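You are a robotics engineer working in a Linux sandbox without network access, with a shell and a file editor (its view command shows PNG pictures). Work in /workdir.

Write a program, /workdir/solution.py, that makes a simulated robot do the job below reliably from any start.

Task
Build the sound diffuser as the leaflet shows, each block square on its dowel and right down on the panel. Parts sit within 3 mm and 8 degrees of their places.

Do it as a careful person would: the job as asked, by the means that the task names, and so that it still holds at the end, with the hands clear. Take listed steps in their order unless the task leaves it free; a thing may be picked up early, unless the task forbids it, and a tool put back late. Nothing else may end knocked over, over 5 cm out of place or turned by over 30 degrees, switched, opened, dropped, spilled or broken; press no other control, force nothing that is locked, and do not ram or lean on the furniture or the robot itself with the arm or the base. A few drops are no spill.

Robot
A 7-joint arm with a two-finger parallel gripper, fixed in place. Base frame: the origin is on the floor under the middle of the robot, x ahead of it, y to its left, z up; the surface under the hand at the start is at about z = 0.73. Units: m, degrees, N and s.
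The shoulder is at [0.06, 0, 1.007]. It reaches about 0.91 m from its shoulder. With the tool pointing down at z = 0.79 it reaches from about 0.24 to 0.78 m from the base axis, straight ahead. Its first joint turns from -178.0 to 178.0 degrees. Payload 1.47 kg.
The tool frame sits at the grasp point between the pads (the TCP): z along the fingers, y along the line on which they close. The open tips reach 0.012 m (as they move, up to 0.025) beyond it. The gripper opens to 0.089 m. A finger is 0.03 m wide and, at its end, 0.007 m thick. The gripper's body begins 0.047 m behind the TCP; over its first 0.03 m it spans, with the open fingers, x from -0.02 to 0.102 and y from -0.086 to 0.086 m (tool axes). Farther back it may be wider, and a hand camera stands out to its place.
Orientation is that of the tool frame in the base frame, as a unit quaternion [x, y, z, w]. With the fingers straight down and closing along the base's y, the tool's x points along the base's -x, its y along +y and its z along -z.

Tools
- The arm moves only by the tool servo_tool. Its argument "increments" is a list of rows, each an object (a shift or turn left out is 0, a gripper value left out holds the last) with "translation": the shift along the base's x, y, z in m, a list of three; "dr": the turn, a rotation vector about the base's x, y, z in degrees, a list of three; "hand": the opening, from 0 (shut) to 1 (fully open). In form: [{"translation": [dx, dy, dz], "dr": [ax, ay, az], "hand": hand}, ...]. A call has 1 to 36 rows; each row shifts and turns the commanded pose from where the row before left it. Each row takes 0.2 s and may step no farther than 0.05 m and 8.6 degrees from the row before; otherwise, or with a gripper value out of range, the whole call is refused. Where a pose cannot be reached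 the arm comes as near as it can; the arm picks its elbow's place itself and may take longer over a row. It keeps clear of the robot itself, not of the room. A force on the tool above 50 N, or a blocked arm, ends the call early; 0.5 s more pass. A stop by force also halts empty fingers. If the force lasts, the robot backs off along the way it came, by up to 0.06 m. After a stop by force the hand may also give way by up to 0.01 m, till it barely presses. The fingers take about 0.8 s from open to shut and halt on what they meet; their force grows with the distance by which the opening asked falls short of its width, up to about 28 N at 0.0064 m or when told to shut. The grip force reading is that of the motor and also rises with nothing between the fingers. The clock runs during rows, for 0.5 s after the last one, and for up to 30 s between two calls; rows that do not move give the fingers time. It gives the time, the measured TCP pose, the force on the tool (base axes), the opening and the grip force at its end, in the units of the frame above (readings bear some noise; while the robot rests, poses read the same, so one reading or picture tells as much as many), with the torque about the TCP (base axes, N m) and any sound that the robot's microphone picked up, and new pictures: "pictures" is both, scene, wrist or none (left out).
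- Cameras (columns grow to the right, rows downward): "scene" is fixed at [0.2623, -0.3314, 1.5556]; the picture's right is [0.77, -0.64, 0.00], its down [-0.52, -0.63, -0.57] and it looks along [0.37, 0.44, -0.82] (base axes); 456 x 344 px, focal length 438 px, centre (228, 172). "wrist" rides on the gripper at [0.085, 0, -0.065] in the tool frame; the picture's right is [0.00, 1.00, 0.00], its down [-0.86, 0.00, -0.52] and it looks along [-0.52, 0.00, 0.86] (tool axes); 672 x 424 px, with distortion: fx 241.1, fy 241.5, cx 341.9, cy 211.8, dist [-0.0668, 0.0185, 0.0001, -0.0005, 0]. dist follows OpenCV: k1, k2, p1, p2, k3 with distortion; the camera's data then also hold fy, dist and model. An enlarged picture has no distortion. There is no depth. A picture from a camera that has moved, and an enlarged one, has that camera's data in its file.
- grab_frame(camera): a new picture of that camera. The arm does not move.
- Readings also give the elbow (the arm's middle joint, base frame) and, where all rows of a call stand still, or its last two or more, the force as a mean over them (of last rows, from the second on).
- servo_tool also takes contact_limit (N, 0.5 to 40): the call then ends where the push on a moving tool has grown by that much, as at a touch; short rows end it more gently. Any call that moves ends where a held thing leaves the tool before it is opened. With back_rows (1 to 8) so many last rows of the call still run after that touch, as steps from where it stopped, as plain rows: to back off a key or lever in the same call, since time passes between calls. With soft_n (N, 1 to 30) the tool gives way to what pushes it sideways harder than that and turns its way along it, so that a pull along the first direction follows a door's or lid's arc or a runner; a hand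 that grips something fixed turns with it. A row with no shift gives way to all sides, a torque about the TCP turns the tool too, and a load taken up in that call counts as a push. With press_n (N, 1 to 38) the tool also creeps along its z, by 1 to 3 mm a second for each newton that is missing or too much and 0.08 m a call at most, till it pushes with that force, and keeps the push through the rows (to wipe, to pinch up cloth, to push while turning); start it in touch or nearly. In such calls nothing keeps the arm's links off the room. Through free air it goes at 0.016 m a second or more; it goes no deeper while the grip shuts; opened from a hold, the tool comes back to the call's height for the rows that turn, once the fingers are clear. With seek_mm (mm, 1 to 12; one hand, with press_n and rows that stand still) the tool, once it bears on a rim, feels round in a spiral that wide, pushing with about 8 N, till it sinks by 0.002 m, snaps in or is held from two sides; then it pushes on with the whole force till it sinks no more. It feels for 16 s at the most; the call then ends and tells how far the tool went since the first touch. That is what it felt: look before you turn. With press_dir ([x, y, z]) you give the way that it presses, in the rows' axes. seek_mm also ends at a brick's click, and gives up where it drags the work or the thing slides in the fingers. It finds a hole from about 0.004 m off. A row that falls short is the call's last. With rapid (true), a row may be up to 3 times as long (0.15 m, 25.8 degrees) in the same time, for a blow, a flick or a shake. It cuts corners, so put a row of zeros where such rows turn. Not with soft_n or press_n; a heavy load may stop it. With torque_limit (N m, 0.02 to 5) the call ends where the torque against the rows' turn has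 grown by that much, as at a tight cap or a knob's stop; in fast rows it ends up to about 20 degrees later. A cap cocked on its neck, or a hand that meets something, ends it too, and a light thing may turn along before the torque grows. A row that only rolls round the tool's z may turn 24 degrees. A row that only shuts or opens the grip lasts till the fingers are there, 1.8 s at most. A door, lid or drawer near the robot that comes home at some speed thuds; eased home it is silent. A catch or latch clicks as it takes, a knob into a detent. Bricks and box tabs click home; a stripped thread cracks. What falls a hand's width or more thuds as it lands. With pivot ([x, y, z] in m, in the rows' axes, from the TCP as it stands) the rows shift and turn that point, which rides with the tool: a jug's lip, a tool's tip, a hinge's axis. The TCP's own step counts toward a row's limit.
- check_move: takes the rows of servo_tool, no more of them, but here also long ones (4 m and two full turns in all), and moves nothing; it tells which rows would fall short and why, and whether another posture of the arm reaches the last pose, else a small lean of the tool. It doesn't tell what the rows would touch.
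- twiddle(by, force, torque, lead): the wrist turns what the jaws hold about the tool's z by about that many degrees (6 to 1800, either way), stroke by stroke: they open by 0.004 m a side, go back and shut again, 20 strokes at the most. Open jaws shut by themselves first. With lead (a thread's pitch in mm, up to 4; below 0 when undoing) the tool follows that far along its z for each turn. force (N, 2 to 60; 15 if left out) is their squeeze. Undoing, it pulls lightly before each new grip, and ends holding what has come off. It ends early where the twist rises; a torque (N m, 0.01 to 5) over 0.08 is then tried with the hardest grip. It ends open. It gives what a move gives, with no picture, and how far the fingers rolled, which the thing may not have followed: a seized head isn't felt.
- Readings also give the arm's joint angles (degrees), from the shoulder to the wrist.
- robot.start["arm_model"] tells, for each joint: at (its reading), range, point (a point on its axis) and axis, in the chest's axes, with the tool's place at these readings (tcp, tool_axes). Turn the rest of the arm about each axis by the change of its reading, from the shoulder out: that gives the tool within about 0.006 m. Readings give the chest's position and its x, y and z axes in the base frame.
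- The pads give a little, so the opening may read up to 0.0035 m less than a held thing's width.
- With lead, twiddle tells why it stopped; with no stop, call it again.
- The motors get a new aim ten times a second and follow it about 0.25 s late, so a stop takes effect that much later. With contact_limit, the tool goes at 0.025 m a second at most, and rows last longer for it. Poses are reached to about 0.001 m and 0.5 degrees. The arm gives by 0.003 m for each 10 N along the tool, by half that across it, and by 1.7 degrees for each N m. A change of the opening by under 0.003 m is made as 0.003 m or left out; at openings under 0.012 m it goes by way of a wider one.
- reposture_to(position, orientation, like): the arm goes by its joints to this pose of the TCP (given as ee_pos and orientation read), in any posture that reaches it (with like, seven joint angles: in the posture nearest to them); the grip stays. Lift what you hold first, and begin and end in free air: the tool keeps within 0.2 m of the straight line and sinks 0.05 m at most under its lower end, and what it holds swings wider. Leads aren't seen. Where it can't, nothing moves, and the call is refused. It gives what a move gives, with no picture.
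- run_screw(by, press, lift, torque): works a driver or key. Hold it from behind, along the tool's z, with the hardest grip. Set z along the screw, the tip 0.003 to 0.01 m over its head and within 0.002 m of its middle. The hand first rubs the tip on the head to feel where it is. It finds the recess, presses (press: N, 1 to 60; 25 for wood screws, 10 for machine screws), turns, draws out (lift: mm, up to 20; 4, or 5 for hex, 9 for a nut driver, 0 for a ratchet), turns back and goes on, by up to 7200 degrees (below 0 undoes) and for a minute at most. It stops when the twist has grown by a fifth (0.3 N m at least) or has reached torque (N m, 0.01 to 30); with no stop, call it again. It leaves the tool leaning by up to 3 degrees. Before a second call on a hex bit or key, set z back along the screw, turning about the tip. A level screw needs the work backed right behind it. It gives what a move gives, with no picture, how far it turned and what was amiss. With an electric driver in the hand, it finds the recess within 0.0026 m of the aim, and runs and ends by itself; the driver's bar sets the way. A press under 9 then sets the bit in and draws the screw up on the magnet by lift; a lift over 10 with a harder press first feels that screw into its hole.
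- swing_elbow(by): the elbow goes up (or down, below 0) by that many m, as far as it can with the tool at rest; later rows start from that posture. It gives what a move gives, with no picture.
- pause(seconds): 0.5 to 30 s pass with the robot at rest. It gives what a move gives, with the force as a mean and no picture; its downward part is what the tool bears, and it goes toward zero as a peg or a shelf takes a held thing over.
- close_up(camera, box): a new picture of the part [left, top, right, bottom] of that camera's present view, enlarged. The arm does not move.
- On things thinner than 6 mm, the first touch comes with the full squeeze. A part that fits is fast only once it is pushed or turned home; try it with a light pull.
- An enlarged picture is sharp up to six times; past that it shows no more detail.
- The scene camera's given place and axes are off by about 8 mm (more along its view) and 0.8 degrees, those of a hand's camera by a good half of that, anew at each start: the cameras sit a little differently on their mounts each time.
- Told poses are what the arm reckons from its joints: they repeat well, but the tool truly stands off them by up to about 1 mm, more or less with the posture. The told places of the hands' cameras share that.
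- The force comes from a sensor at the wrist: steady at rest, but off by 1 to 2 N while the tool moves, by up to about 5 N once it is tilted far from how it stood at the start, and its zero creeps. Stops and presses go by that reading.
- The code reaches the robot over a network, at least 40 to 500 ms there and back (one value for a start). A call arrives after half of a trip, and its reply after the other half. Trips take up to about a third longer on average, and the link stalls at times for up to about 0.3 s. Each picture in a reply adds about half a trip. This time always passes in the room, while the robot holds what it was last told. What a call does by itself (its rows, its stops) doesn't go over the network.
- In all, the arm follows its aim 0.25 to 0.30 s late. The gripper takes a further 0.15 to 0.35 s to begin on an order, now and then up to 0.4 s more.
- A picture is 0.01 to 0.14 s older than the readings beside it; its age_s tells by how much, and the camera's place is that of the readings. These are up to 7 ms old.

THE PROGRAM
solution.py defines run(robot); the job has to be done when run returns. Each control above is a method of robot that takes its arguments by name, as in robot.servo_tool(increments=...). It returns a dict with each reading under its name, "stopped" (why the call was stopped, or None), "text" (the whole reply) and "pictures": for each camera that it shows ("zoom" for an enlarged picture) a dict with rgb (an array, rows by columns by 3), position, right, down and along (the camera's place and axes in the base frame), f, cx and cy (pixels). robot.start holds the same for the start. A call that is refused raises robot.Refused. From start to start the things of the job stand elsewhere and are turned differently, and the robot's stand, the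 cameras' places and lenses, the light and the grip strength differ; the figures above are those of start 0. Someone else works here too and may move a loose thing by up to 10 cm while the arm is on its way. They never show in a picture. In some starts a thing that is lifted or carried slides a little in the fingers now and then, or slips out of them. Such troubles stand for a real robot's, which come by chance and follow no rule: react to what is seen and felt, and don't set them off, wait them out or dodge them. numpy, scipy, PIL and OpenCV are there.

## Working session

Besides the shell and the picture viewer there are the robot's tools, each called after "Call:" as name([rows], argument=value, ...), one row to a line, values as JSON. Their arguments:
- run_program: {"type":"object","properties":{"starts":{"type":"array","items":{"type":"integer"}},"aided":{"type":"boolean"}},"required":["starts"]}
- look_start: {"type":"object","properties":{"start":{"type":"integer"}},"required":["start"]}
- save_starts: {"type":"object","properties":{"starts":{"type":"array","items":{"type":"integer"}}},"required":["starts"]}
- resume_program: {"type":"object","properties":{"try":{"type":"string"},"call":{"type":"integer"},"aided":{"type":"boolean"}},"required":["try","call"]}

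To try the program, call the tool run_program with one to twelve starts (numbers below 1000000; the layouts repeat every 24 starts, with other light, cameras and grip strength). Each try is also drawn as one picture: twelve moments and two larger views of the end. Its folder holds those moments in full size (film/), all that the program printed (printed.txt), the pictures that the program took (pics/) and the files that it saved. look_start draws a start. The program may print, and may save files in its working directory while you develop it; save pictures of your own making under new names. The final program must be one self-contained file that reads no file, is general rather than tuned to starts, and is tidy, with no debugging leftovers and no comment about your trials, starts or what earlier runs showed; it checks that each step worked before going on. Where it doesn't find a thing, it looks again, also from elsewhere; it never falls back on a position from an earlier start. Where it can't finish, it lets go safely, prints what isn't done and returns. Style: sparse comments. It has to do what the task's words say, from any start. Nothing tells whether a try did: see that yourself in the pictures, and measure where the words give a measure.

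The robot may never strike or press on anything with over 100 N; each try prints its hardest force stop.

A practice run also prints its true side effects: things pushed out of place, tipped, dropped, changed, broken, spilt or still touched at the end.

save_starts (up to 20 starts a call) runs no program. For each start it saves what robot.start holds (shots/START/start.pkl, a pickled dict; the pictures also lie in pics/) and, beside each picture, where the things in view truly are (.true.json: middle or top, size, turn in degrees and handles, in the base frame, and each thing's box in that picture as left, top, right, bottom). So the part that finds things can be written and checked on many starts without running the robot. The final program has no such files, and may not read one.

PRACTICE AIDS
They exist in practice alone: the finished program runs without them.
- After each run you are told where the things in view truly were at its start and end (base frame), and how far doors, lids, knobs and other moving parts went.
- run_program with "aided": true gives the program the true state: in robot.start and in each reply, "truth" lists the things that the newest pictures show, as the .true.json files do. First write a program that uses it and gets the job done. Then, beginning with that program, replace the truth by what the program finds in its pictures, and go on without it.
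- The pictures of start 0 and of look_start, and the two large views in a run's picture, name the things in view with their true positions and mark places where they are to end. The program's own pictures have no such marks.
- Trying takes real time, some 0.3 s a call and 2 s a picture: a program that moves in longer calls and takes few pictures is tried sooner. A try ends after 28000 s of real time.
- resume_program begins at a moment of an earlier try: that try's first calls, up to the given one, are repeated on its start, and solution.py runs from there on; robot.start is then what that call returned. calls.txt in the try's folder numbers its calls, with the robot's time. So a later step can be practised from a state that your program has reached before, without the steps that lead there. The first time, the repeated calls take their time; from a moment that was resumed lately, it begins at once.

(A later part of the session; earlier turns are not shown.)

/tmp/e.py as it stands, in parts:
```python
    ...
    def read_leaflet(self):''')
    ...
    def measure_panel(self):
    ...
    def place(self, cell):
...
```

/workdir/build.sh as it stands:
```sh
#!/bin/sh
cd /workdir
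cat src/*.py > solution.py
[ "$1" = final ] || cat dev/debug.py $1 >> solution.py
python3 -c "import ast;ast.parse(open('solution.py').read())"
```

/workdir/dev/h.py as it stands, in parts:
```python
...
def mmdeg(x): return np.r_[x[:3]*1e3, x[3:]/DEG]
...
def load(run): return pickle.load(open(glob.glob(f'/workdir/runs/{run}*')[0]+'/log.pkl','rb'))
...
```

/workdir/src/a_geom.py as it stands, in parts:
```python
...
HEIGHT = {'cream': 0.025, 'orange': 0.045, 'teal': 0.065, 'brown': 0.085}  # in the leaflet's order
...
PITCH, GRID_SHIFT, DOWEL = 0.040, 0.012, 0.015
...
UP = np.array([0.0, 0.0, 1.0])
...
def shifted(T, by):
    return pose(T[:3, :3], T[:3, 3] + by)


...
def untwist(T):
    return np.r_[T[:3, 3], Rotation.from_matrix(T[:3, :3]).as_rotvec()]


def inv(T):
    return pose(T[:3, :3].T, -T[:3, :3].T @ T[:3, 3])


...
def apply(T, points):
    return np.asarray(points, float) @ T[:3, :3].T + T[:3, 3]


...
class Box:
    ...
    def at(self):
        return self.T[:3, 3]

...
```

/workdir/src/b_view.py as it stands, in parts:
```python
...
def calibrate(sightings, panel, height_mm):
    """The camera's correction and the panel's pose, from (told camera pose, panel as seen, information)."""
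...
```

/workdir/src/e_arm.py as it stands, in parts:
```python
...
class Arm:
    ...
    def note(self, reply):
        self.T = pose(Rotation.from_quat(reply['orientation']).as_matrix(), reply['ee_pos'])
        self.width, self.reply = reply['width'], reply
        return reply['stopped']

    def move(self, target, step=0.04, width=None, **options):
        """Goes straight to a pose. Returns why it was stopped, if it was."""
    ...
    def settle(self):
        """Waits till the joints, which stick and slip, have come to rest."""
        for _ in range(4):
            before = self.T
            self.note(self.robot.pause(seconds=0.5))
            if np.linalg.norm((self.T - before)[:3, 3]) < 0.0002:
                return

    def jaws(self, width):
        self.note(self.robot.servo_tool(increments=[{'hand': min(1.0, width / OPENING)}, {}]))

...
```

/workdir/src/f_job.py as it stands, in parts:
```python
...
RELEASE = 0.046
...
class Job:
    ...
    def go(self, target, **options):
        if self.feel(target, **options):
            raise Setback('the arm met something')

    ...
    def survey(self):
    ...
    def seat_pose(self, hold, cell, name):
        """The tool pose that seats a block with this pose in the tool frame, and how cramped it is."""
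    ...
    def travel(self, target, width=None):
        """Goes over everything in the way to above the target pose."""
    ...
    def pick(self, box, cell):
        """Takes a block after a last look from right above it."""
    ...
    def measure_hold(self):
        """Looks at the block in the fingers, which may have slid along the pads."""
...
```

```bash
cd /workdir; sed -n 20,110p runs/014_start0/out.txt | cut -c1-260
```

```text
    panel change [-0.31 -0.17  0.07  0.   -0.19  0.01] share 0.86
  [16] t25.8 move [588.2  80.7 904.3] err [-0.1  -0.21 -0.01 -0.02  0.02 -0.15] J [32, 17, -25, 108, 9, 57, 3] F [0.0, 0.0, 0.0] w 0.0385  
  [17] t27.8 move [588.2  80.7 819.3] err [-0.3  -0.01 -0.51 -0.02  0.02 -0.15] J [29, 25, -22, 112, 13, 45, 0] F [0.2, -0.1, 0.1] w 0.0385  
  [18] t32.3 move [588.2  80.7 772.3] err [-0.   -0.51 12.99 -0.02  0.02 -0.15] J [30, 29, -22, 113, 16, 41, -2] F [-0.3, 0.1, 0.6] w 0.0385 stopped in row 19: the force on the tool changed by as much as was asked; the commanded pose now lies on the row's line
  [19] t34.7 move [588.2  80.7 911.2] err [-0.28 -0.31 -0.28 -0.02  0.01 -0.14] J [32, 17, -26, 107, 8, 58, 3] F [0.0, -0.2, -0.2] w 0.0385  
TOUCH 761.1846880907373 vision 760.217182834314
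CAL [ -4.09  -0.84 -14.46  -0.24   0.09   0.02] [673.2   80.25 761.14   0.     0.    -0.31]
  [20] t36.8 move [ 673.2   20.3 1001.1] err [-0.6   0.45  0.66 -0.11 -0.02 -0.03] J [30, 7, -28, 119, 4, 20, -1] F [1.6, 1.6, -0.8] w 0.0385  
  [21] picture #7 read_leaflet
  [22] t39.5 move [ 583.2  280.3 1001.1] err [ 0.2  -0.35  0.06  0.    0.19  0.  ] J [47, 11, -17, 104, -9, 48, 36] F [0.7, 0.8, -0.5] w 0.0889  
  [23] picture #8 survey
  [24] t41.8 move [ 583.2   80.3 1001.1] err [-0.2  -0.55 -0.24  0.13  0.19 -0.09] J [35, -3, -25, 121, -7, 42, 14] F [0.9, 0.8, -0.5] w 0.0889  
  [25] picture #9 survey
  [26] t44.1 move [ 583.2 -119.7 1001.1] err [-0.1  -0.15  0.16 -0.25 -0.15  0.07] J [23, -2, -37, 120, 5, 42, -17] F [1.0, 0.8, -0.4] w 0.0889  
  [27] picture #10 survey
    update 0 -> 16 gone [] new [('brown', [0.752, -0.086, 0.782]), ('brown', [0.673, -0.085, 0.782]), ('brown', [0.755, 0.246, 0.782]), ('brown', [0.674, 0.246, 0.782]), ('teal', [0.672, -0.16, 0.772]), ('teal', [0.753, -0.161, 0.772]), ('teal', [0.755, 0.321,
    refine orange [ 0.59 -0.08  0.76] [-1.85  2.53 -0.    0.    0.   -1.09] 0.525
    refine orange [0.59 0.32 0.76] [-1.24  0.14 -0.    0.    0.01  2.05] 0.5583333333333333
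    refine orange [0.59 0.24 0.76] [-0.79 -2.02 -0.   -0.    0.    2.15] 0.5166666666666667
    grip cream [675.4 396.1 751.6] yaw -3.4 lean 12 depth 16.5 w 0.05 cost 2.95
  [28] t54.6 move [672.2 396.3 864.1] err [ 0.62  0.11 -0.04  0.11 -0.06  0.17] J [43, 54, -16, 58, 6, 60, 36] F [0.6, 0.4, -0.3] w 0.0499  
  [29] picture #11 pick
    update 16 -> 16 gone [] new []
    grip cream [675.2 395.2 751.6] yaw -3.3 lean 12 depth 16.5 w 0.05 cost 2.83
  [30] t57.2 move [671.9 395.4 864.1] err [ 0.89  1.03  0.    0.11 -0.06  0.08] J [43, 54, -16, 58, 6, 60, 36] F [0.5, 0.4, -0.5] w 0.0499  
  [31] t61.8 move [671.9 395.4 774.4] err [ 1.09  0.33 -0.45  0.11 -0.06  0.08] J [43, 60, -15, 61, 7, 50, 36] F [0.5, 0.4, -0.3] w 0.0499  CL
  [32] jaws 0 0.0381 28.0 [0.5, 0.3, -0.4]
PLACE (1, 1)
  [33] t66.0 move [671.9 395.4 870.9] err [ 0.49  0.53  0.   -0.23  0.06  0.04] J [43, 54, -15, 57, 5, 61, 36] F [0.6, 0.4, -0.5] w 0.0381  
  [34] t68.6 move [703.  100.1 870.9] err [ 1.09  0.21 -0.3  -0.2  -0.12  0.06] J [23, 33, -17, 92, 10, 44, 4] F [0.4, 0.8, -0.5] w 0.0381  
  [35] picture #12 measure_hold
    hold change [-0.27 -0.39 -0.06  0.02  0.08  0.03] share 0.9506172839506173
  [36] t71.9 move [703.2 100.5 819. ] err [ 0.25  0.51 -0.05 -0.18 -0.03  0.09] J [22, 38, -15, 94, 11, 38, 3] F [0.8, 0.5, -0.3] w 0.0381  CL
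  [38] picture #13 measure_hold
    hold change [ 0.41 -0.21 -0.02  0.01 -0.07  0.02] share 0.9390243902439024
  [39] picture #14 measure_panel
    panel change [-0.21 -0.36  0.53  0.   -0.01 -0.07] share 0.94
  [40] t74.8 move [702.7 100.3 816.5] err [ 0.73  1.   -0.12 -0.17 -0.09  0.19] J [22, 38, -15, 94, 11, 37, 3] F [0.6, 0.5, -0.5] w 0.0381  
  [41] t77.9 move [702.7 100.3 792.5] err [ 0.33  0.8  17.58 -0.17  0.02  0.19] J [22, 38, -15, 94, 11, 37, 3] F [-0.4, 0.0, 0.2] w 0.0381 stopped in row 13: the force on the tool changed by as much as was asked; the commanded pose now lies on the row's line, 
  [42] t79.1 move [702.8 100.5 819.5] err [ 0.9   0.41 -0.02 -0.14 -0.07  0.15] J [22, 38, -15, 94, 11, 38, 3] F [0.6, 0.4, -0.5] w 0.0381  
  [44] picture #15 measure_hold
    hold change [-0.2   0.08  0.1   0.01 -0.01  0.03] share 0.9146341463414634
  [45] picture #16 measure_panel
    panel change [ 0.05 -0.03  0.6   0.01 -0.   -0.01] share 0.97
  [46] t82.0 move [702.9 100.2 816.5] err [ 0.07 -0.18 -0.08  0.11  0.25 -0.2 ] J [22, 38, -15, 94, 11, 38, 3] F [0.6, 0.4, -0.6] w 0.0381  
  [47] t85.2 move [702.9 100.2 792.5] err [-0.13  0.12 16.92  0.11  0.25 -0.2 ] J [22, 39, -15, 94, 11, 37, 3] F [0.1, 0.6, -0.3] w 0.0381 stopped in row 13: the force on the tool changed by as much as was asked; the commanded pose now lies on the row's line, 
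  [48] t86.6 move [702.9 100.1 819.5] err [ 0.46  0.35 -0.38  0.09  0.21 -0.17] J [22, 38, -15, 94, 11, 38, 4] F [0.5, 0.5, -0.7] w 0.0381  
  [50] picture #17 measure_hold
    hold change [-0.29  0.07 -0.02  0.02  0.02  0.04] share 0.9876543209876543
  [51] picture #18 measure_panel
    panel change [ 0.11  0.23  0.46  0.   -0.03  0.05] share 0.96
  [52] t89.5 move [702.3 100.4 816.4] err [ 0.21 -0.28 -0.27  0.1   0.06  0.13] J [22, 38, -15, 94, 11, 37, 3] F [0.6, 0.4, -0.5] w 0.0381  
  [53] t95.3 move [702.3 100.4 792.4] err [ 0.51 -0.38  3.33  0.1   0.06  0.13] J [21, 40, -14, 95, 12, 35, 3] F [-1.7, 0.3, 4.4] w 0.0381  CL
  [54] t96.9 move [702.3 100.4 819.4] err [ 0.21 -0.18  0.43  0.1   0.06  0.13] J [22, 37, -15, 95, 11, 38, 4] F [0.7, 0.7, -0.5] w 0.0381  
  [57] picture #19 measure_hold
    hold change [ 0.34 -0.31  0.36 -0.   -0.03 -0.02] share 0.9512195121951219
  [58] picture #20 measure_panel
    panel change [-0.06 -0.19  0.66  0.01  0.    0.01] share 0.92
  [59] t100.8 move [703.9 100.5 816.2] err [-0.12 -0.39  0.5   0.09  0.01  0.11] J [22, 38, -15, 94, 11, 38, 3] F [0.6, 0.6, -0.6] w 0.0381  
  [60] t103.9 move [703.9 100.5 792.2] err [ 0.58 -0.19 18.5   0.09  0.01  0.11] J [21, 39, -14, 94, 11, 37, 3] F [0.3, 0.4, 0.0] w 0.0381 stopped in row 13: the force on the tool changed by as much as was asked; the commanded pose now lies on the row's line, 
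  [61] t105.1 move [703.9 100.4 819.2] err [0.01 0.28 0.1  0.07 0.   0.09] J [22, 38, -15, 94, 11, 38, 4] F [0.7, 0.5, -0.5] w 0.0381  
  [63] picture #21 measure_hold
    hold change [-0.15  0.22 -0.17 -0.01 -0.01 -0.  ] share 0.9012345679012346
  [64] picture #22 measure_panel
    panel change [-0.35  0.27  0.61  0.   -0.04  0.03] share 0.97
  [65] t107.8 move [702.7 101.6 816.3] err [ 0.22 -0.36 -0.04  0.09  0.03  0.08] J [22, 38, -14, 94, 11, 37, 4] F [0.7, 0.3, -0.5] w 0.0381  
  [66] t111.2 move [702.7 101.6 792.3] err [ 0.12 -0.76 17.56 -0.02  0.03 -0.05] J [22, 38, -14, 94, 11, 37, 4] F [-0.4, 0.0, 0.3] w 0.0381 stopped in row 14: the force on the tool changed by as much as was asked; the commanded pose now lies on the row's line,
  [67] t112.4 move [702.7 101.5 819.3] err [ 0.18  0.51 -0.54  0.07  0.03  0.06] J [22, 38, -14, 94, 10, 38, 4] F [0.6, 0.5, -0.6] w 0.0381  
  [69] picture #23 measure_hold
    hold change [ 0.48 -0.09 -0.02 -0.   -0.03 -0.01] share 0.926829268292683
  [70] picture #24 measure_panel
    panel change [ 0.31 -0.22  0.67  0.01 -0.01 -0.03] share 0.94
  [71] t115.2 move [702.5  99.4 816.4] err [-0.05 -0.31 -0.3   0.08 -0.03  0.1 ] J [21, 38, -14, 95, 10, 37, 4] F [0.6, 0.5, -0.5] w 0.0381  
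  [72] t118.4 move [702.5  99.4 792.4] err [ 0.25  0.39 17.5   0.08 -0.03  0.1 ] J [21, 38, -14, 94, 11, 37, 3] F [0.0, 0.6, 0.3] w 0.0381 stopped in row 13: the force on the tool changed by as much as was asked; the commanded pose now lies on the row's line, 
  [73] t119.6 move [702.5  99.4 819.4] err [ 0.16  0.15 -0.3   0.07 -0.03  0.08] J [21, 37, -14, 94, 10, 38, 4] F [0.6, 0.5, -0.6] w 0.0381  
  [75] picture #25 measure_hold
    hold change [-0.19  0.03  0.    0.    0.05  0.01] share 0.9634146341463414
  [76] picture #26 measure_panel
    panel change [ 0.03 -0.05  0.64  0.01 -0.02 -0.02] share 0.97
  [77] t122.5 move [701.  100.3 816.4] err [-0.56 -0.12 -0.37  0.08  0.02  0.12] J [22, 37, -14, 95, 10, 37, 4] F [0.5, 0.5, -0.5] w 0.0381  
  [78] t128.3 move [701.  100.3 792.4] err [0.84 0.28 3.53 0.08 0.02 0.12] J [21, 40, -14, 95, 11, 35, 3] F [-1.2, -0.2, 7.1] w 0.0381  CL
  [79] t129.9 move [701.  100.3 819.4] err [ 0.24 -0.22 -0.67  0.08  0.02  0.12] J [21, 37, -14, 95, 10, 37, 4] F [0.7, 0.3, -0.5] w 0.0381  
  [81] picture #27 measure_hold
    hold change [-0.47  0.03  0.07  0.    0.07  0.02] share 0.9753086419753086
  [82] picture #28 measure_panel
    panel change [-2.39  0.2   0.82  0.01 -0.01  0.22] share 0.97
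  [83] t132.6 move [702.5 100.6 816.5] err [-0.14 -0.43 -0.08  0.08  0.08 -0.09] J [21, 38, -14, 95, 10, 37, 4] F [0.6, 0.3, -0.5] w 0.0381  
  [84] t136.0 move [702.5 100.6 792.5] err [ 0.86  0.27 18.42  0.08 -0.16 -0.09] J [21, 38, -14, 95, 10, 36, 4] F [0.6, 0.6, 0.0] w 0.0381 stopped in row 14: the force on the tool changed by as much as was asked; the commanded pose now lies on the row's line, 
  [85] t137.2 move [702.5 100.5 819.5] err [-0.61  0.16  0.02  0.06 -0.17 -0.07] J [21, 37, -14, 95, 10, 37, 4] F [0.5, 0.4, -0.5] w 0.0381  
  [87] picture #29 measure_hold
    hold change [ 0.57 -0.12 -0.02  0.01 -0.08  0.01] share 0.975609756097561
```

```bash
cd /workdir; sed -n 20,28p runs/014_start3/out.txt | cut -c1-260;  grep -n "PLACE" runs/014_start3/out.txt | tail -3; awk '/PLACE \(/{n++} n==13' runs/014_start3/out.txt | cut -c1-300 | head -50; cat dev/h.py
```

```text
    panel change [-0.35 -0.19 -0.08  0.38 -0.17  0.01] share 0.73
  [16] t27.9 move [534.9  87.1 908.3] err [-0.12 -0.15  0.12  0.26  0.02 -0.13] J [41, 7, -32, 120, 5, 54, 8] F [0.4, -0.4, 0.1] w 0.0381  
  [17] t30.1 move [534.9  87.1 823.3] err [-0.22 -0.55 -0.78  0.03 -0.09 -0.13] J [43, 17, -33, 124, 14, 42, 2] F [0.0, -0.4, 0.2] w 0.0381  
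  [18] t34.9 move [534.9  87.1 776.3] err [ 0.18 -0.25 10.42  0.03  0.02 -0.13] J [40, 22, -30, 125, 19, 37, -1] F [-0.5, -0.2, 0.6] w 0.0381 stopped in row 20: the force on the tool changed by as much as was asked; the commanded pose now lies on the row's lin
  [19] t37.5 move [534.9  87.1 912.6] err [-0.01 -0.32  0.12  0.26  0.02 -0.01] J [44, 7, -35, 119, 5, 55, 8] F [0.0, -0.1, -0.2] w 0.0381  
TOUCH 762.5846880907372 vision 764.1926733807675
CAL [ 3.39 -6.12 -1.95 -0.15 -0.07  0.36] [619.88  84.71 762.63   0.     0.    -1.7 ]
  [20] t40.0 move [ 619.9   24.7 1002.6] err [ 0.12  0.09  0.77 -0.33  0.2  -0.1 ] J [40, -4, -37, 129, -12, 20, 12] F [0.1, -0.8, -0.1] w 0.0381  
  [21] picture #7 read_leaflet
395:PLACE (3, 3)
410:PLACED (3, 3) teal cpu 31.3
420:PLACE (0, 1)
PLACE (0, 1)
  [305] t592.2 move [700.6 249.9 941.3] err [-0.1   0.01 -0.2  -0.1  -0.02 -0.09] J [32, 47, -20, 55, 13, 76, 27] F [-0.3, -0.5, 0.3] w 0.0381  
  [306] t594.3 move [692.3 103.1 941.3] err [ 0.36 -0.35 -0.4   0.07 -0.21 -0.14] J [24, 33, -20, 78, 11, 66, 5] F [0.7, -0.3, 0.0] w 0.0381  
  [307] picture #76 measure_hold
    hold change [ 0.8   1.38  0.81 -0.27 -0.56 -0.05] share 0.9577464788732394
  [308] t596.5 move [692.  101.4 928.5] err [ 0.21  0.25  0.31 -0.1  -0.19 -0.19] J [24, 34, -20, 79, 12, 65, 5] F [-0.1, -0.1, 0.3] w 0.0381  CL
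  [310] picture #77 measure_hold
    hold change [ 0.29  0.32  0.23 -0.06  0.29 -0.05] share 0.9507042253521126
  [311] picture #78 measure_panel
    panel change [-0.    1.53  1.21 -0.   -0.01  0.07] share 0.98
  [312] t600.1 move [691.4 102.7 926.5] err [ 0.15 -0.01  0.03 -0.15  0.11 -0.31] J [24, 34, -20, 79, 12, 65, 5] F [0.4, -0.5, 0.3] w 0.0381  
  [313] t603.9 move [691.4 102.7 875.5] err [ 0.25  0.19  0.03 -0.15  0.11 -0.31] J [23, 37, -19, 84, 12, 58, 4] F [0.4, -0.2, -0.1] w 0.0381  CL
  [314] t607.1 move [691.4 102.7 852.5] err [ 0.55 -0.21 18.63 -0.16  0.11  0.15] J [23, 37, -18, 84, 12, 58, 4] F [0.1, -0.5, 1.3] w 0.0381 stopped in row 12: the force on the tool changed by as much as was asked; the commanded pose now lies on the row's line, as far along as the tool got CL
  [315] t609.5 move [691.4 102.7 929.5] err [ 0.65  0.09 -0.47 -0.17  0.11  0.26] J [23, 34, -19, 79, 11, 65, 5] F [0.3, -0.3, 0.2] w 0.0381  
  [317] picture #79 measure_hold
    hold change [-0.36 -0.01 -2.38  0.06  0.39 -0.06] share 0.9788732394366197
  [318] picture #80 measure_panel
    panel change [-0.   -0.09  1.04 -0.   -0.01  0.  ] share 1.0
  [319] t613.1 move [691.5 102.7 928.7] err [0.44 0.11 0.24 0.25 0.03 0.09] J [23, 33, -19, 80, 11, 64, 4] F [0.2, -0.1, 0.3] w 0.0381  
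  [320] t616.9 move [691.5 102.7 877.7] err [ 0.04 -0.29  0.14  0.25  0.03  0.09] J [23, 36, -18, 84, 12, 57, 4] F [0.2, -0.3, 0.2] w 0.0381  CL
  [321] t620.1 move [691.5 102.7 854.7] err [ 0.54 -0.29 18.74  0.13  0.03  0.09] J [22, 36, -18, 85, 12, 57, 4] F [0.4, -0.8, 1.0] w 0.0381 stopped in row 12: the force on the tool changed by as much as was asked; the commanded pose now lies on the row's line, as far along as the tool got CL
  [322] t622.5 move [691.5 102.7 931.7] err [ 0.14 -0.09 -0.36  0.25  0.03  0.09] J [22, 33, -18, 80, 10, 65, 5] F [0.4, 0.0, 0.2] w 0.0381  
  [324] picture #81 measure_hold
    hold change [ 0.01 -0.18  0.06 -0.03 -0.19 -0.04] share 0.9859154929577465
  [325] picture #82 measure_panel
    panel change [ 0.   -0.05  0.99 -0.   -0.   -0.03] share 0.98
  [326] t626.2 move [690.6 102.8 928.6] err [-0.65  0.45 -0.06  0.22 -0.16  0.09] J [22, 33, -18, 80, 10, 64, 5] F [0.4, -0.3, 0.3] w 0.0381  
  [327] t630.0 move [690.6 102.8 877.6] err [ 0.25  0.05  0.24  0.22 -0.16  0.09] J [22, 36, -17, 85, 11, 57, 4] F [0.3, -0.2, 0.2] w 0.0381  CL
  [328] t633.1 move [690.6 102.8 854.6] err [ 0.45  0.05 18.74  0.1  -0.16  0.08] J [22, 36, -17, 85, 11, 57, 4] F [0.0, -0.6, 1.6] w 0.0381 stopped in row 12: the force on the tool changed by as much as was asked; the commanded pose now lies on the row's line, as far along as the tool got CL
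  [329] t635.5 move [690.6 102.8 931.6] err [-0.05  0.25 -0.46  0.22 -0.16  0.09] J [22, 33, -17, 80, 10, 64, 5] F [0.2, -0.4, 0.1] w 0.0381  
  [331] picture #83 measure_hold
    hold change [ 0.21 -0.21 -0.   -0.    0.12 -0.02] share 0.9647887323943662
  [332] picture #84 measure_panel
    panel change [-0.    0.07  1.05 -0.   -0.    0.01] share 0.98
  [333] t639.0 move [692.3 103.  928.6] err [ 0.06 -0.45  0.29  0.22 -0.05  0.06] J [22, 33, -17, 80, 10, 64, 5] F [0.0, -0.2, 0.3] w 0.0381  
  [334] t642.8 move [692.3 103.  877.6] err [ 0.16 -0.05  0.19  0.22 -0.05  0.06] J [22, 36, -16, 84, 11, 57, 5] F [0.3, -0.4, 0.0] w 0.0381  CL
  [335] t646.1 move [692.3 103.  854.6] err [ 0.36 -0.15 18.79  0.22 -0.05  0.06] J [21, 36, -16, 84, 11, 57, 4] F [0.3, -0.2, 1.1] w 0.0381 stopped in row 13: the force on the tool changed by as much as was asked; the commanded pose now lies on the row's line, as far along as the tool got CL
  [336] t648.5 move [692.3 103.  931.6] err [ 0.26  0.05 -0.01  0.22 -0.05  0.06] J [21, 33, -16, 79, 10, 65, 5] F [0.3, -0.4, -0.1] w 0.0381  
  [339] picture #85 measure_hold
    hold change [-0.1   0.08 -0.08 -0.02  0.14 -0.01] share 0.971830985915493
  [340] picture #86 measure_panel
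    panel change [-0.   -0.11  1.02 -0.   -0.01  0.02] share 0.95
  [341] t653.5 move [691.3 103.9 928.7] err [ 0.01 -0.37 -0.37 -0.26 -0.12  0.12] J [22, 33, -16, 80, 9, 64, 6] F [0.6, 0.1, 0.1] w 0.0381  
  [342] t657.3 move [691.3 103.9 877.7] err [ 0.31  0.13  0.03 -0.26 -0.12  0.01] J [22, 36, -16, 85, 10, 57, 5] F [0.5, -0.6, 0.2] w 0.0381  CL
  [343] t660.5 move [691.3 103.9 854.7] err [ 0.31  0.03 18.83 -0.26 -0.12  0.01] J [21, 36, -16, 85, 10, 56, 5] F [0.0, -0.4, 1.4] w 0.0381 stopped in row 12: the force on the tool changed by as much as was asked; the commanded pose now lies on the row's line, as far along as the tool got CL
  [344] t662.9 move [691.3 103.9 931.7] err [ 0.11  0.63 -0.07 -0.26 -0.12  0.12] J [21, 33, -16, 80, 9, 64, 6] F [0.1, -0.3, 0.0] w 0.0381  
  [346] picture #87 measure_hold
    hold change [ 0.2  -0.1  -0.   -0.    0.16 -0.02] share 0.9859154929577465
  [347] picture #88 measure_panel
    panel change [-0.   -0.05  1.   -0.   -0.   -0.06] share 0.95
import sys, glob, pickle, time
sys.path.insert(0,'/workdir/dev'); from mont import mont
for f in sorted(glob.glob('/workdir/src/*.py')): exec(compile(open(f).read(),f,'exec'))
np.set_printoptions(suppress=True, linewidth=200, precision=2)
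def mmdeg(x): return np.r_[x[:3]*1e3, x[3:]/DEG]
def tpanel(truth):
    P=[t for t in truth if 'panel' in t['name']][0]
    return level(*P['centre'][:2],0.7605,P['yaw']+90)
def tblocks(truth):
    return [block(t['name'].split()[0],level(*t['centre'][:2],0.7385+t['size'][2]/2,t['yaw']+90)) for t in truth if 'block' in t['name']]
def draw(v,boxes,im=None,col=(0,255,0)):
    im=v.rgb.astype(np.uint8).copy() if im is None else im
    for b in boxes:
        uv=v.project(b.corners())
        for a,c in EDGES: cv2.line(im,tuple((uv[a]*8).astype(int).tolist()),tuple((uv[c]*8).astype(int).tolist()),col,1,cv2.LINE_AA,3)
    return im
COL=np.uint8([(255,230,150),(255,130,0),(0,200,200),(130,60,30),(60,60,120),(0,120,0),(255,255,255),(255,0,0),(0,0,0)])
def load(run): return pickle.load(open(glob.glob(f'/workdir/runs/{run}*')[0]+'/log.pkl','rb'))
def lview(l):
    p=dict(l['pic']); p['rgb']=cv2.imdecode(p['rgb'],1); v=View(p,l['X'])
    v.kinds=classify(shades(v.rgb,l['white'] if l['white'] is not None else white_of(v)))
    v.hand=[q.moved(l['T']@q.T) for q in gripper(l['width'])]; v.hidden=paint(v,v.hand,.003)
    return v
def up(v,k,box=None):
    import copy; w=copy.copy(v); x0,y0,x1,y1=box or (0,0,v.shape[1],v.shape[0])
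    w.rgb=cv2.resize(v.rgb[y0:y1,x0:x1],None,fx=k,fy=k,interpolation=cv2.INTER_CUBIC).clip(0,255); w.f=v.f*k; w.centre=(v.centre-(x0,y0)+.5)*k-.5; w.shape=w.rgb.shape[:2]; return w
def dots(im,uv,col=(0,255,0),r=1):
    for q in np.reshape(uv,(-1,2)):
        if abs(q).max()<1e4: cv2.circle(im,tuple((q*8).astype(int).tolist()),r*8,col,-1,cv2.LINE_AA,3)
    return im
def bright(v,g=.7): return (255*(v.rgb/255)**g).astype(np.uint8)
```

```bash
cd /workdir; ls runs/014_start3 runs/014_start3/film | head -40; cat > /tmp/a.py <<'E'
exec(open('/workdir/dev/h.py').read())
L=load('014_start3')
for k in (77,78,79,80):
    l=L[k]; print(k,l['tag'],[t for t in l['truth'] if 'panel' in t['name'] or ('brown' in t['name'])])
    print(mmdeg(untwist(l['panel'])), l['held'] and mmdeg(untwist(l['T']@l['held'][1])))
E
python3 /tmp/a.py
```

```text
runs/014_start3:
calls.txt
film
film.png
log.pkl
out.txt
pics
printed.txt
solution.py

runs/014_start3/film:
00_0s.png
01_28s.png
02_75s.png
03_102s.png
04_139s.png
05_176s.png
06_243s.png
07_301s.png
08_374s.png
09_463s.png
10_643s.png
11_733s.png
77 measure_hold [{'name': 'diffuser back panel', 'centre': [0.619, 0.086, 0.757], 'size': [0.2, 0.224, 0.037], 'yaw': -91.0, 'tilt': 0, 'foot_top_z': [0.739, 0.776]}, {'name': 'brown wood block', 'centre': [0.698, -0.08, 0.781], 'size': [0.038, 0.038, 0.085], 'yaw': -96.0, 'tilt': 0, 'foot_top_z': [0.739, 0.824]}, {'name': 'brown wood block', 'centre': [0.618, -0.079, 0.781], 'size': [0.038, 0.038, 0.085], 'yaw': -82.0, 'tilt': 0, 'foot_top_z': [0.739, 0.824]}, {'name': 'brown wood block', 'centre': [0.694, 0.104, 0.876], 'size': [0.038, 0.038, 0.085], 'yaw': -91.0, 'tilt': 0, 'foot_top_z': [0.833, 0.919]}, {'name': 'brown wood block', 'centre': [0.622, 0.251, 0.781], 'size': [0.038, 0.038, 0.085],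 'yaw': -83.0, 'tilt': 0, 'foot_top_z': [0.739, 0.824]}]
[620.55  85.3  762.63   0.     0.    -1.8 ] [693.62 103.19 878.54  -0.1   -0.19  -1.99]
78 measure_panel [{'name': 'diffuser back panel', 'centre': [0.619, 0.086, 0.757], 'size': [0.2, 0.224, 0.037], 'yaw': -91.0, 'tilt': 0, 'foot_top_z': [0.739, 0.776]}, {'name': 'brown wood block', 'centre': [0.698, -0.08, 0.781], 'size': [0.038, 0.038, 0.085], 'yaw': -96.0, 'tilt': 0, 'foot_top_z': [0.739, 0.824]}, {'name': 'brown wood block', 'centre': [0.618, -0.079, 0.781], 'size': [0.038, 0.038, 0.085], 'yaw': -82.0, 'tilt': 0, 'foot_top_z': [0.739, 0.824]}, {'name': 'brown wood block', 'centre': [0.694, 0.104, 0.876], 'size': [0.038, 0.038, 0.085], 'yaw': -91.0, 'tilt': 0, 'foot_top_z': [0.833, 0.919]}, {'name': 'brown wood block', 'centre': [0.622, 0.251, 0.781], 'size': [0.038, 0.038, 0.085], 'yaw': -83.0, 'tilt': 0, 'foot_top_z': [0.739, 0.824]}]
[620.55  85.3  762.63   0.     0.    -1.8 ] [693.92 103.5  878.77  -0.15   0.1   -2.04]
79 measure_hold [{'name': 'diffuser back panel', 'centre': [0.619, 0.086, 0.757], 'size': [0.2, 0.224, 0.037], 'yaw': -91.0, 'tilt': 0, 'foot_top_z': [0.739, 0.776]}, {'name': 'brown wood block', 'centre': [0.698, -0.08, 0.781], 'size': [0.038, 0.038, 0.085], 'yaw': -96.0, 'tilt': 0, 'foot_top_z': [0.739, 0.824]}, {'name': 'brown wood block', 'centre': [0.618, -0.079, 0.781], 'size': [0.038, 0.038, 0.085], 'yaw': -82.0, 'tilt': 0, 'foot_top_z': [0.739, 0.824]}, {'name': 'brown wood block', 'centre': [0.693, 0.105, 0.874], 'size': [0.038, 0.038, 0.085], 'yaw': -91.0, 'tilt': 1, 'foot_top_z': [0.831, 0.917]}, {'name': 'brown wood block', 'centre': [0.622, 0.251, 0.781], 'size': [0.038, 0.038, 0.085], 'yaw': -83.0, 'tilt': 0, 'foot_top_z': [0.739, 0.824]}]
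[620.59  86.83 762.63   0.     0.    -1.73] [693.6  104.6  878.97  -0.17   0.09  -1.47]
80 measure_panel [{'name': 'diffuser back panel', 'centre': [0.619, 0.086, 0.757], 'size': [0.2, 0.224, 0.037], 'yaw': -91.0, 'tilt': 0, 'foot_top_z': [0.739, 0.776]}, {'name': 'brown wood block', 'centre': [0.698, -0.08, 0.781], 'size': [0.038, 0.038, 0.085], 'yaw': -96.0, 'tilt': 0, 'foot_top_z': [0.739, 0.824]}, {'name': 'brown wood block', 'centre': [0.618, -0.079, 0.781], 'size': [0.038, 0.038, 0.085], 'yaw': -82.0, 'tilt': 0, 'foot_top_z': [0.739, 0.824]}, {'name': 'brown wood block', 'centre': [0.693, 0.105, 0.874], 'size': [0.038, 0.038, 0.085], 'yaw': -91.0, 'tilt': 1, 'foot_top_z': [0.831, 0.917]}, {'name': 'brown wood block', 'centre': [0.622, 0.251, 0.781], 'size': [0.038, 0.038, 0.085], 'yaw': -83.0, 'tilt': 0, 'foot_top_z': [0.739, 0.824]}]
[620.59  86.83 762.63   0.     0.    -1.73] [693.24 104.59 876.6   -0.1    0.49  -1.53]
```

```bash
cd /workdir; cat dev/x_tol.py; cat > /tmp/a.py <<'E'
exec(open('/workdir/dev/h.py').read())
for run in ('014_start0','014_start25'):
  L=load(run)
  for k,l in enumerate(L):
    if l['tag']=='measure_panel':
        H=l['T']@l['held'][1]
        tb=min([t for t in l['truth'] if 'block' in t['name']],key=lambda t:np.linalg.norm(t['centre']-H[:3,3]))
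        tp=[t for t in l['truth'] if 'panel' in t['name']][0]
        print(k,mmdeg(untwist(H)),tb['centre'],tb['yaw'],'|',mmdeg(untwist(L[min(k+1,len(L)-1)]['panel']))[[0,1,5]],tp['centre'],tp['yaw'])
E
python3 /tmp/a.py; grep -E "PLACE|stopped" runs/014_start3/out.txt | cut -c1-150 | head -50; head -c 1500 runs/014_start3/calls.txt | tail -5
```

```text
def _rel(self, cell):
    self.arm.settle()
    sh = self.measure_hold(); seen = self.measure_panel()
    B = self.arm.T @ self.held.T
    self.panel = level(*seen[:2, 3], self.panel[2, 3], yaw_of(seen))
    return seen, (apply(inv(seen) @ B, [0, 0, -HEIGHT[self.held.name] / 2]) - dowel_foot(cell)) * 1e3
def _place(self, cell):
    name = self.held.name
    around = [HEIGHT[self.plan[c]] for c in self.placed if max(abs(c[0] - cell[0]), abs(c[1] - cell[1])) == 1]
    hover = DOWEL + 0.005
    target = shifted(self.seat_pose(self.held.T, cell, name)[0], UP * hover)
    self.travel(target); self.go(target, step=0.015)
    for o in [(0, 0), (-.7, 0), (0, .7), (.7, 0), (0, -.7), (-1.4, 0)]:
        old = self.panel
        seen, _ = _rel(self, cell)
        seat = seen @ inv(self.panel) @ self.seat_pose(self.held.T, cell, name)[0]
        s2 = shifted(seat, np.r_[o, 0] / 1e3)
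        self.go(shifted(s2, UP * (hover - 0.002)))
        e0 = (self.arm.T - seat)[:2, 3] * 1e3
        stopped = self.arm.move(shifted(s2, UP * 0.005), step=0.001, contact_limit=8)
        print('TOL', np.round(o, 1), 'before', e0, 'after', (self.arm.T - seat)[:3, 3] * 1e3, 'HIT' if stopped else 'in', self.arm.reply['force'])
        if not stopped: break
        self.go(shifted(self.arm.aim, UP * (seat[2, 3] + hover - self.arm.aim[2, 3])), step=0.005)
    else: raise RuntimeError
    a = self.arm.aim; r = []
    for d in ((1.5, 0), (-1.5, 0), (0, 1.5), (0, -1.5)):
        self.go(shifted(a, np.r_[d, 0] / 1e3), step=0.001); r.append(_rel(self, cell)[1])
        print('TOL   ', d, r[-1], (self.arm.T - seat)[:3, 3] * 1e3, self.arm.reply['force'])
    print('TOL bias', name, cell, (r[0][0] + r[1][0]) / 2, (r[2][1] + r[3][1]) / 2, 'play', (r[0][0] - r[1][0]) / 2, (r[2][1] - r[3][1]) / 2)
    self.go(a)
    self.arm.move(shifted(a, -UP * 0.009), step=0.001, contact_limit=5)
    print('TOL seat', _rel(self, cell)[1], (self.arm.T - seat)[:3, 3] * 1e3)
    self.held = None; self.placed.append(cell); self.arm.jaws(RELEASE)
    self.go(shifted(self.arm.aim, UP * 0.04), step=0.01)
    if len(self.placed) >= 3: raise RuntimeError
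Job.place = _place
_pick = Job.pick
def _p(self, box, cell):
    try: return _pick(self, box, cell)
    except Setback:
        self.go(shifted(self.arm.aim, UP * 0.1)); self.survey()
Job.pick = _p
14 [705.99 100.42 796.67  -0.17  -0.1   -0.2 ] [0.706, 0.101, 0.796] -90.0 | [672.99  79.9   -0.39] [0.672, 0.081, 0.757] -90.0
16 [705.89 100.3  797.18  -0.16  -0.11  -0.17] [0.705, 0.101, 0.797] -90.0 | [673.03  79.86  -0.4 ] [0.672, 0.081, 0.757] -90.0
18 [705.25 100.07 796.74   0.14   0.26  -0.56] [0.705, 0.101, 0.797] -91.0 | [673.14  80.09  -0.35] [0.672, 0.081, 0.757] -90.0
20 [704.68  99.46 797.7    0.1    0.01  -0.23] [0.704, 0.1, 0.797] -90.0 | [673.07  79.9   -0.34] [0.672, 0.081, 0.757] -90.0
22 [706.03 100.18 797.14   0.09  -0.01  -0.24] [0.706, 0.101, 0.797] -90.0 | [672.72  80.18  -0.31] [0.672, 0.081, 0.757] -90.0
24 [705.51 101.29 796.72   0.09  -0.04  -0.24] [0.705, 0.102, 0.796] -90.0 | [673.03  79.95  -0.34] [0.672, 0.081, 0.757] -90.0
26 [705.12  98.91 797.02   0.09   0.01  -0.23] [0.705, 0.1, 0.797] -90.0 | [673.06  79.9   -0.36] [0.672, 0.081, 0.757] -90.0
28 [703.15  99.54 796.69   0.09   0.07  -0.22] [0.703, 0.1, 0.796] -90.0 | [670.67  80.12  -0.13] [0.67, 0.081, 0.757] -90.0
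30 [704.51 100.02 797.38   0.1   -0.25  -0.21] [0.704, 0.101, 0.797] -90.0 | [670.9   80.01  -0.16] [0.67, 0.081, 0.757] -90.0
32 [702.55 101.86 796.79   0.     0.13  -0.32] [0.702, 0.103, 0.796] -90.0 | [670.9   80.01  -0.16] [0.67, 0.081, 0.757] -90.0
14 [669.08  -8.77 796.84  -0.01  -0.71  -1.89] [0.67, -0.009, 0.796] -92.0 | [635.46 -28.15  -1.9 ] [0.636, -0.028, 0.757] -92.0
16 [668.44  -8.55 796.71  -0.03   0.11  -1.92] [0.669, -0.009, 0.796] -92.0 | [635.46 -27.8   -1.91] [0.636, -0.028, 0.757] -92.0
18 [668.27  -9.13 797.72  -0.14   0.01  -1.95] [0.669, -0.009, 0.797] -92.0 | [635.54 -28.14  -1.91] [0.636, -0.028, 0.757] -92.0
20 [667.43  -9.53 797.82  -0.14   0.06  -1.98] [0.668, -0.01, 0.797] -92.0 | [635.5 -28.2  -1.9] [0.636, -0.028, 0.757] -92.0
22 [669.59 -10.03 796.91  -0.03   0.02  -1.99] [0.67, -0.01, 0.796] -92.0 | [635.56 -28.16  -1.92] [0.636, -0.028, 0.757] -92.0
24 [668.04  -7.9  797.52   0.19   0.37  -1.9 ] [0.669, -0.008, 0.797] -92.0 | [635.77 -28.09  -1.92] [0.636, -0.028, 0.757] -92.0
26 [668.3  -10.17 796.58   0.23   0.68  -1.97] [0.669, -0.01, 0.796] -92.0 | [635.87 -28.16  -1.94] [0.636, -0.028, 0.757] -92.0
28 [666.36  -8.92 797.58   0.33  -0.2   -1.88] [0.667, -0.009, 0.797] -92.0 | [634.21 -28.03  -1.77] [0.634, -0.028, 0.757] -92.0
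30 [668.24  -9.54 796.29   0.19   5.59  -1.71] [0.669, -0.009, 0.797] -92.0 | [634.09 -28.35  -1.75] [0.634, -0.028, 0.757] -92.0
32 [666.87  -7.41 797.22  -0.05  -0.11  -1.71] [0.668, -0.007, 0.798] -92.0 | [634.09 -28.35  -1.75] [0.634, -0.028, 0.757] -92.0
  [18] t34.9 move [534.9  87.1 776.3] err [ 0.18 -0.25 10.42  0.03  0.02 -0.13] J [40, 22, -30, 125, 19, 37, -1] F [-0.5, -0.2, 0.6] w 0.0381 stopped 
PLACE (1, 1)
  [41] t85.7 move [649.8 103.6 795.3] err [ 0.61  0.08 17.42  0.32  0.    0.14] J [33, 36, -27, 99, 21, 46, -2] F [-1.0, -0.1, 0.9] w 0.0381 stopped i
  [47] t96.7 move [649.6 103.6 795.3] err [ 0.53 -0.15  3.79  0.08  0.18 -0.02] J [33, 37, -27, 99, 21, 45, -2] F [-0.5, 0.1, 1.2] w 0.0381 stopped in
PLACED (1, 1) cream cpu 15.3
PLACE (2, 3)
  [64] t130.6 move [609.4  24.4 792.6] err [ 0.08  0.15  3.66  0.25 -0.14 -0.16] J [29, 29, -28, 113, 22, 39, -10] F [0.0, -0.1, 1.3] w 0.0381 stopped
PLACED (2, 3) cream cpu 16.4
PLACE (3, 0)
  [81] t165.5 move [572.6 144.6 796. ] err [ 0.39 -0.06  4.05  0.06 -0.02  0.14] J [41, 26, -27, 116, 17, 39, 6] F [-0.3, -0.4, 0.9] w 0.0381 stopped 
PLACED (3, 0) cream cpu 18.1
PLACE (3, 2)
  [99] t201.0 move [570.5  65.  792.9] err [ 0.24 -0.19  3.75 -0.2   0.02 -0.05] J [36, 24, -30, 122, 18, 35, -4] F [0.1, -0.2, 1.1] w 0.0381 stopped 
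PLACED (3, 2) cream cpu 19.3
PLACE (0, 2)
  [118] t239.1 move [691.   63.3 803. ] err [ 0.13  0.13  4.48  0.    0.3  -0.25] J [27, 43, -28, 87, 24, 52, -6] F [-0.2, 0.1, 1.1] w 0.0381 stopped 
PLACED (0, 2) orange cpu 20.2
PLACE (1, 3)
  [136] t275.6 move [649.3  23.8 802.8] err [-0.1  -0.06  3.65  0.06 -0.01 -0.11] J [28, 35, -30, 102, 24, 44, -12] F [0.2, -0.3, 1.5] w 0.0381 stoppe
PLACED (1, 3) orange cpu 21.0
PLACE (2, 0)
  [154] t306.2 move [612.7 144.1 802.6] err [ 0.43  0.04 17.84 -0.14  0.06  0.26] J [40, 30, -28, 107, 19, 43, 4] F [-0.5, -0.4, 1.0] w 0.0381 stopped
  [162] t317.5 move [612.8 144.  802.6] err [ 0.31 -0.29 17.7  -0.2   0.08  0.2 ] J [40, 30, -28, 107, 18, 43, 4] F [-0.6, -0.4, 1.1] w 0.0381 stopped
  [170] t331.4 move [611.9 144.  802.4] err [ 0.49 -0.3   3.97 -0.35  0.29  0.14] J [39, 31, -27, 108, 19, 41, 4] F [0.2, -0.9, 1.3] w 0.0381 stopped 
PLACED (2, 0) orange cpu 22.4
PLACE (3, 1)
  [188] t366.7 move [570.9 104.9 812.1] err [ 0.47 -0.02  3.55 -0.05  0.22 -0.03] J [38, 22, -27, 119, 15, 38, 3] F [0.3, 0.0, 1.1] w 0.0381 stopped i
PLACED (3, 1) orange cpu 23.7
PLACE (0, 0)
  [207] t399.7 move [691.2 142.8 823.9] err [ 0.32 -0.54 16.45  0.04  0.36 -0.27] J [31, 39, -23, 88, 17, 49, 5] F [-0.4, -0.2, 0.1] w 0.0381 stopped 
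  [214] t410.5 move [691.  142.7 823.8] err [ 0.4  -0.18 17.86  0.06  0.08  0.22] J [31, 39, -23, 89, 17, 48, 5] F [-0.5, -0.5, 1.6] w 0.0381 stopped 
  [221] t423.3 move [690.1 142.7 823.8] err [ 0.11 -0.22  3.9  -0.05 -0.07  0.11] J [31, 39, -22, 90, 17, 46, 5] F [0.4, -0.8, 1.5] w 0.0381 stopped i
PLACED (0, 0) teal cpu 25.5
PLACE (1, 2)
  [262] t506.4 move [649.6  63.8 831.8] err [-0.66 -0.19  3.64 -0.11 -0.06  0.24] J [26, 31, -24, 101, 16, 47, -3] F [-0.3, -0.4, 1.1] w 0.0381 stoppe
PLACED (1, 2) teal cpu 28.7
PLACE (2, 1)
  [279] t540.6 move [610.4 104.4 832.2] err [ 0.04 -0.16  3.88 -0.09  0.01 -0.17] J [32, 26, -24, 108, 13, 45, 4] F [0.3, -1.4, 1.6] w 0.0381 stopped 
PLACED (2, 1) teal cpu 30.1
PLACE (3, 3)
  [296] t573.9 move [569.6  25.2 826.2] err [ 0.47 -0.05  3.2  -0.06 -0.06 -0.28] J [27, 18, -25, 122, 12, 39, -4] F [0.1, -0.3, 1.3] w 0.0381 stopped
PLACED (3, 3) teal cpu 31.3
PLACE (0, 1)
  [314] t607.1 move [691.4 102.7 852.5] err [ 0.55 -0.21 18.63 -0.16  0.11  0.15] J [23, 37, -18, 84, 12, 58, 4] F [0.1, -0.5, 1.3] w 0.0381 stopped i
  [321] t620.1 move [691.5 102.7 854.7] err [ 0.54 -0.29 18.74  0.13  0.03  0.09] J [22, 36, -18, 85, 12, 57, 4] F [0.4, -0.8, 1.0] w 0.0381 stopped i
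  [328] t633.1 move [690.6 102.8 854.6] err [ 0.45  0.05 18.74  0.1  -0.16  0.08] J [22, 36, -17, 85, 11, 57, 4] F [0.0, -0.6, 1.6] w 0.0381 stopped i
  [335] t646.1 move [692.3 103.  854.6] err [ 0.36 -0.15 18.79  0.22 -0.05  0.06] J [21, 36, -16, 84, 11, 57, 4] F [0.3, -0.2, 1.1] w 0.0381 stopped i
  [343] t660.5 move [691.3 103.9 854.7] err [ 0.31  0.03 18.83 -0.26 -0.12  0.01] J [21, 36, -16, 85, 10, 56, 5] F [0.0, -0.4, 1.4] w 0.0381 stopped i
  [350] t673.8 move [691.  101.9 854.6] err [ 0.72  0.13 18.96 -0.25  0.03  0.04] J [21, 36, -15, 85, 10, 56, 5] F [0.6, -0.1, 1.2] w 0.0381 stopped i
  [364] t703.1 move [693.1 102.7 854.5] err [ 0.4  -0.29 18.9   0.09 -0.02  0.02] J [19, 36, -13, 84, 9, 57, 6] F [0.6, -0.1, 1.1] w 0.0381 stopped in
70 141.5 s servo_tool
71 146.3 s servo_tool
72 148.7 s servo_tool
73 150.5 s servo_tool
74 153.6 s se
```

```bash
cd /workdir; cat > dev/x_force.py <<'E'
def _ft(self):
    r = self.arm.robot.pause(seconds=0.5); self.arm.note(r)
    return np.array(r['force']), np.array(r['wrist_torque'])
def _place(self, cell):
    name = self.held.name; arm = self.arm
    hover = DOWEL + 0.005
    target = shifted(self.seat_pose(self.held.T, cell, name)[0], UP * hover)
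    self.travel(target); self.go(target, step=0.015)
    for meth, o in [('A', (1.2, 0)), ('A', (-1.8, 0)), ('A', (0, 1.5)), ('A', (0, -1.5)), ('A', (2.5, 0)), ('A', (-2, 2.5)), ('B', (1.0, 0)), ('B', (0, -1.5)), ('B', (2.5, 0)), ('A', (-.5, 0))]:
        arm.settle(); self.measure_hold()
        seat = self.measure_panel() @ inv(self.panel) @ self.seat_pose(self.held.T, cell, name)[0]
        s2 = shifted(seat, np.r_[o, 0] / 1e3)
        self.go(shifted(s2, UP * (DOWEL + 0.003)))
        F0, M0 = _ft(self)
        print('TOL', name, meth, o, 'before', (arm.T - seat)[:3, 3] * 1e3, F0, M0)
        stopped = arm.move(shifted(s2, UP * 0.008), step=0.001, contact_limit=3)
        print('TOL   touch', (arm.T - seat)[:3, 3] * 1e3, bool(stopped), (arm.aim - seat)[:3, 3] * 1e3)
        if stopped and meth == 'A':
            for k in range(3):
                a = shifted(arm.aim, -UP * 0.0008); arm.move(a); arm.aim = a
                F, M = _ft(self); F = F - F0; M = M - M0
                c = apply(arm.T @ self.held.T, [0, 0, -HEIGHT[name] / 2]) - arm.T[:3, 3]
                Mb = M - np.cross(c, F)
                print('TOL     ', (arm.T - seat)[:3, 3] * 1e3, 'F', F, 'M', M * 1e3, 'at', np.array([-Mb[1], Mb[0]]) / max(F[2], .1) * 1e3)
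        if stopped and meth == 'B':
            r = arm.robot.servo_tool(increments=[{}] * 15, press_n=6, press_dir=[0, 0, -1], soft_n=1); arm.note(r)
            print('TOL     soft', (arm.T - seat)[:3, 3] * 1e3, mmd(untwist(inv(seat) @ arm.T))[3:], r['force'], r['stopped'], r['text'][-300:])
            r = arm.robot.servo_tool(increments=[{}] * 2); arm.note(r)
            arm.aim = arm.T
        self.go(shifted(arm.aim, UP * (seat[2, 3] + hover - arm.aim[2, 3])), step=0.005)
    arm.move(shifted(seat, (-0.0005, 0, DOWEL + .002)))
    arm.move(shifted(seat, (-0.0005, 0, -0.002)), step=0.001, contact_limit=9)
    self.held = None; self.placed.append(cell); self.arm.jaws(RELEASE)
    self.go(shifted(self.arm.aim, UP * 0.04), step=0.01)
mmd = _mm
Job.place = _place
def _build(self):
    self.calibrate(); self.read_leaflet(); self.survey()
    for name, cell in (('cream', (1, 1)), ('brown', (0, 3))):
        self.plan[cell] = name
        for _ in range(3):
            try:
                box = min([b for b in self.loose if b.name == name], key=lambda b: b.at[0])
                if self.pick(box, cell): self.place(cell); break
            except Setback:
                self.go(shifted(self.arm.aim, UP * 0.1)); self.survey()
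Job.build = _build
E
./build.sh dev/x_force.py
```

```text
(no output)
```

Call:
run_program(starts=[25], aided=true)

```text
start 25: the program ran to its end; ended at 440 s after 279 calls; force stops 0; side effects: none; picture: runs/015_start25/film.png
truly, at the start (base frame, m): diffuser back panel middle [0.636, -0.028, 0.757], turned -92.0 degrees; teal wood block middle [0.708, -0.27, 0.771], turned -104.0 degrees; brown wood block middle [0.71, -0.195, 0.781], turned -97.0 degrees; orange wood block middle [0.625, -0.343, 0.761], turned -90.0 degrees; brown wood block middle [0.63, -0.193, 0.781], turned -83.0 degrees; brown wood block middle [0.721, 0.134, 0.781], turned -101.0 degrees; cream wood block middle [0.545, -0.34, 0.751], turned -94.0 degrees; teal wood block middle [0.628, -0.268, 0.771], turned -87.0 degrees; orange wood block middle [0.55, -0.19, 0.761], turned -80.0 degrees; orange wood block middle [0.561, 0.14, 0.761], turned -98.0 degrees; teal wood block middle [0.724, 0.209, 0.771], turned -91.0 degrees; brown wood block middle [0.641, 0.137, 0.781], turned -84.0 degrees; cream wood block middle [0.548, -0.265, 0.751], turned -102.0 degrees; cream wood block middle [0.646, 0.287, 0.751], turned -95.0 degrees; orange wood block middle [0.564, 0.215, 0.761], turned -88.0 degrees; cream wood block middle [0.566, 0.29, 0.751], turned -81.0 degrees
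truly, at the end (base frame, m): diffuser back panel middle [0.632, -0.03, 0.757], turned -92.0 degrees; teal wood block middle [0.708, -0.27, 0.771], turned -104.0 degrees; brown wood block middle [0.701, -0.092, 0.803], turned -92.0 degrees; orange wood block middle [0.625, -0.343, 0.761], turned -90.0 degrees; brown wood block middle [0.63, -0.19, 0.781], turned -90.0 degrees; brown wood block middle [0.721, 0.134, 0.781], turned -101.0 degrees; cream wood block middle [0.664, -0.011, 0.773], turned -92.0 degrees; teal wood block middle [0.628, -0.268, 0.771], turned -87.0 degrees; orange wood block middle [0.55, -0.19, 0.761], turned -80.0 degrees; orange wood block middle [0.561, 0.14, 0.761], turned -98.0 degrees; teal wood block middle [0.724, 0.209, 0.771], turned -91.0 degrees; brown wood block middle [0.641, 0.137, 0.781], turned -84.0 degrees; cream wood block middle [0.548, -0.265, 0.751], turned -102.0 degrees; orange wood block middle [0.564, 0.215, 0.761], turned -88.0 degrees; cream wood block middle [0.566, 0.29, 0.751], turned -81.0 degrees; teal wood block middle [0.644, 0.212, 0.771], turned -99.0 degrees
placed2
```

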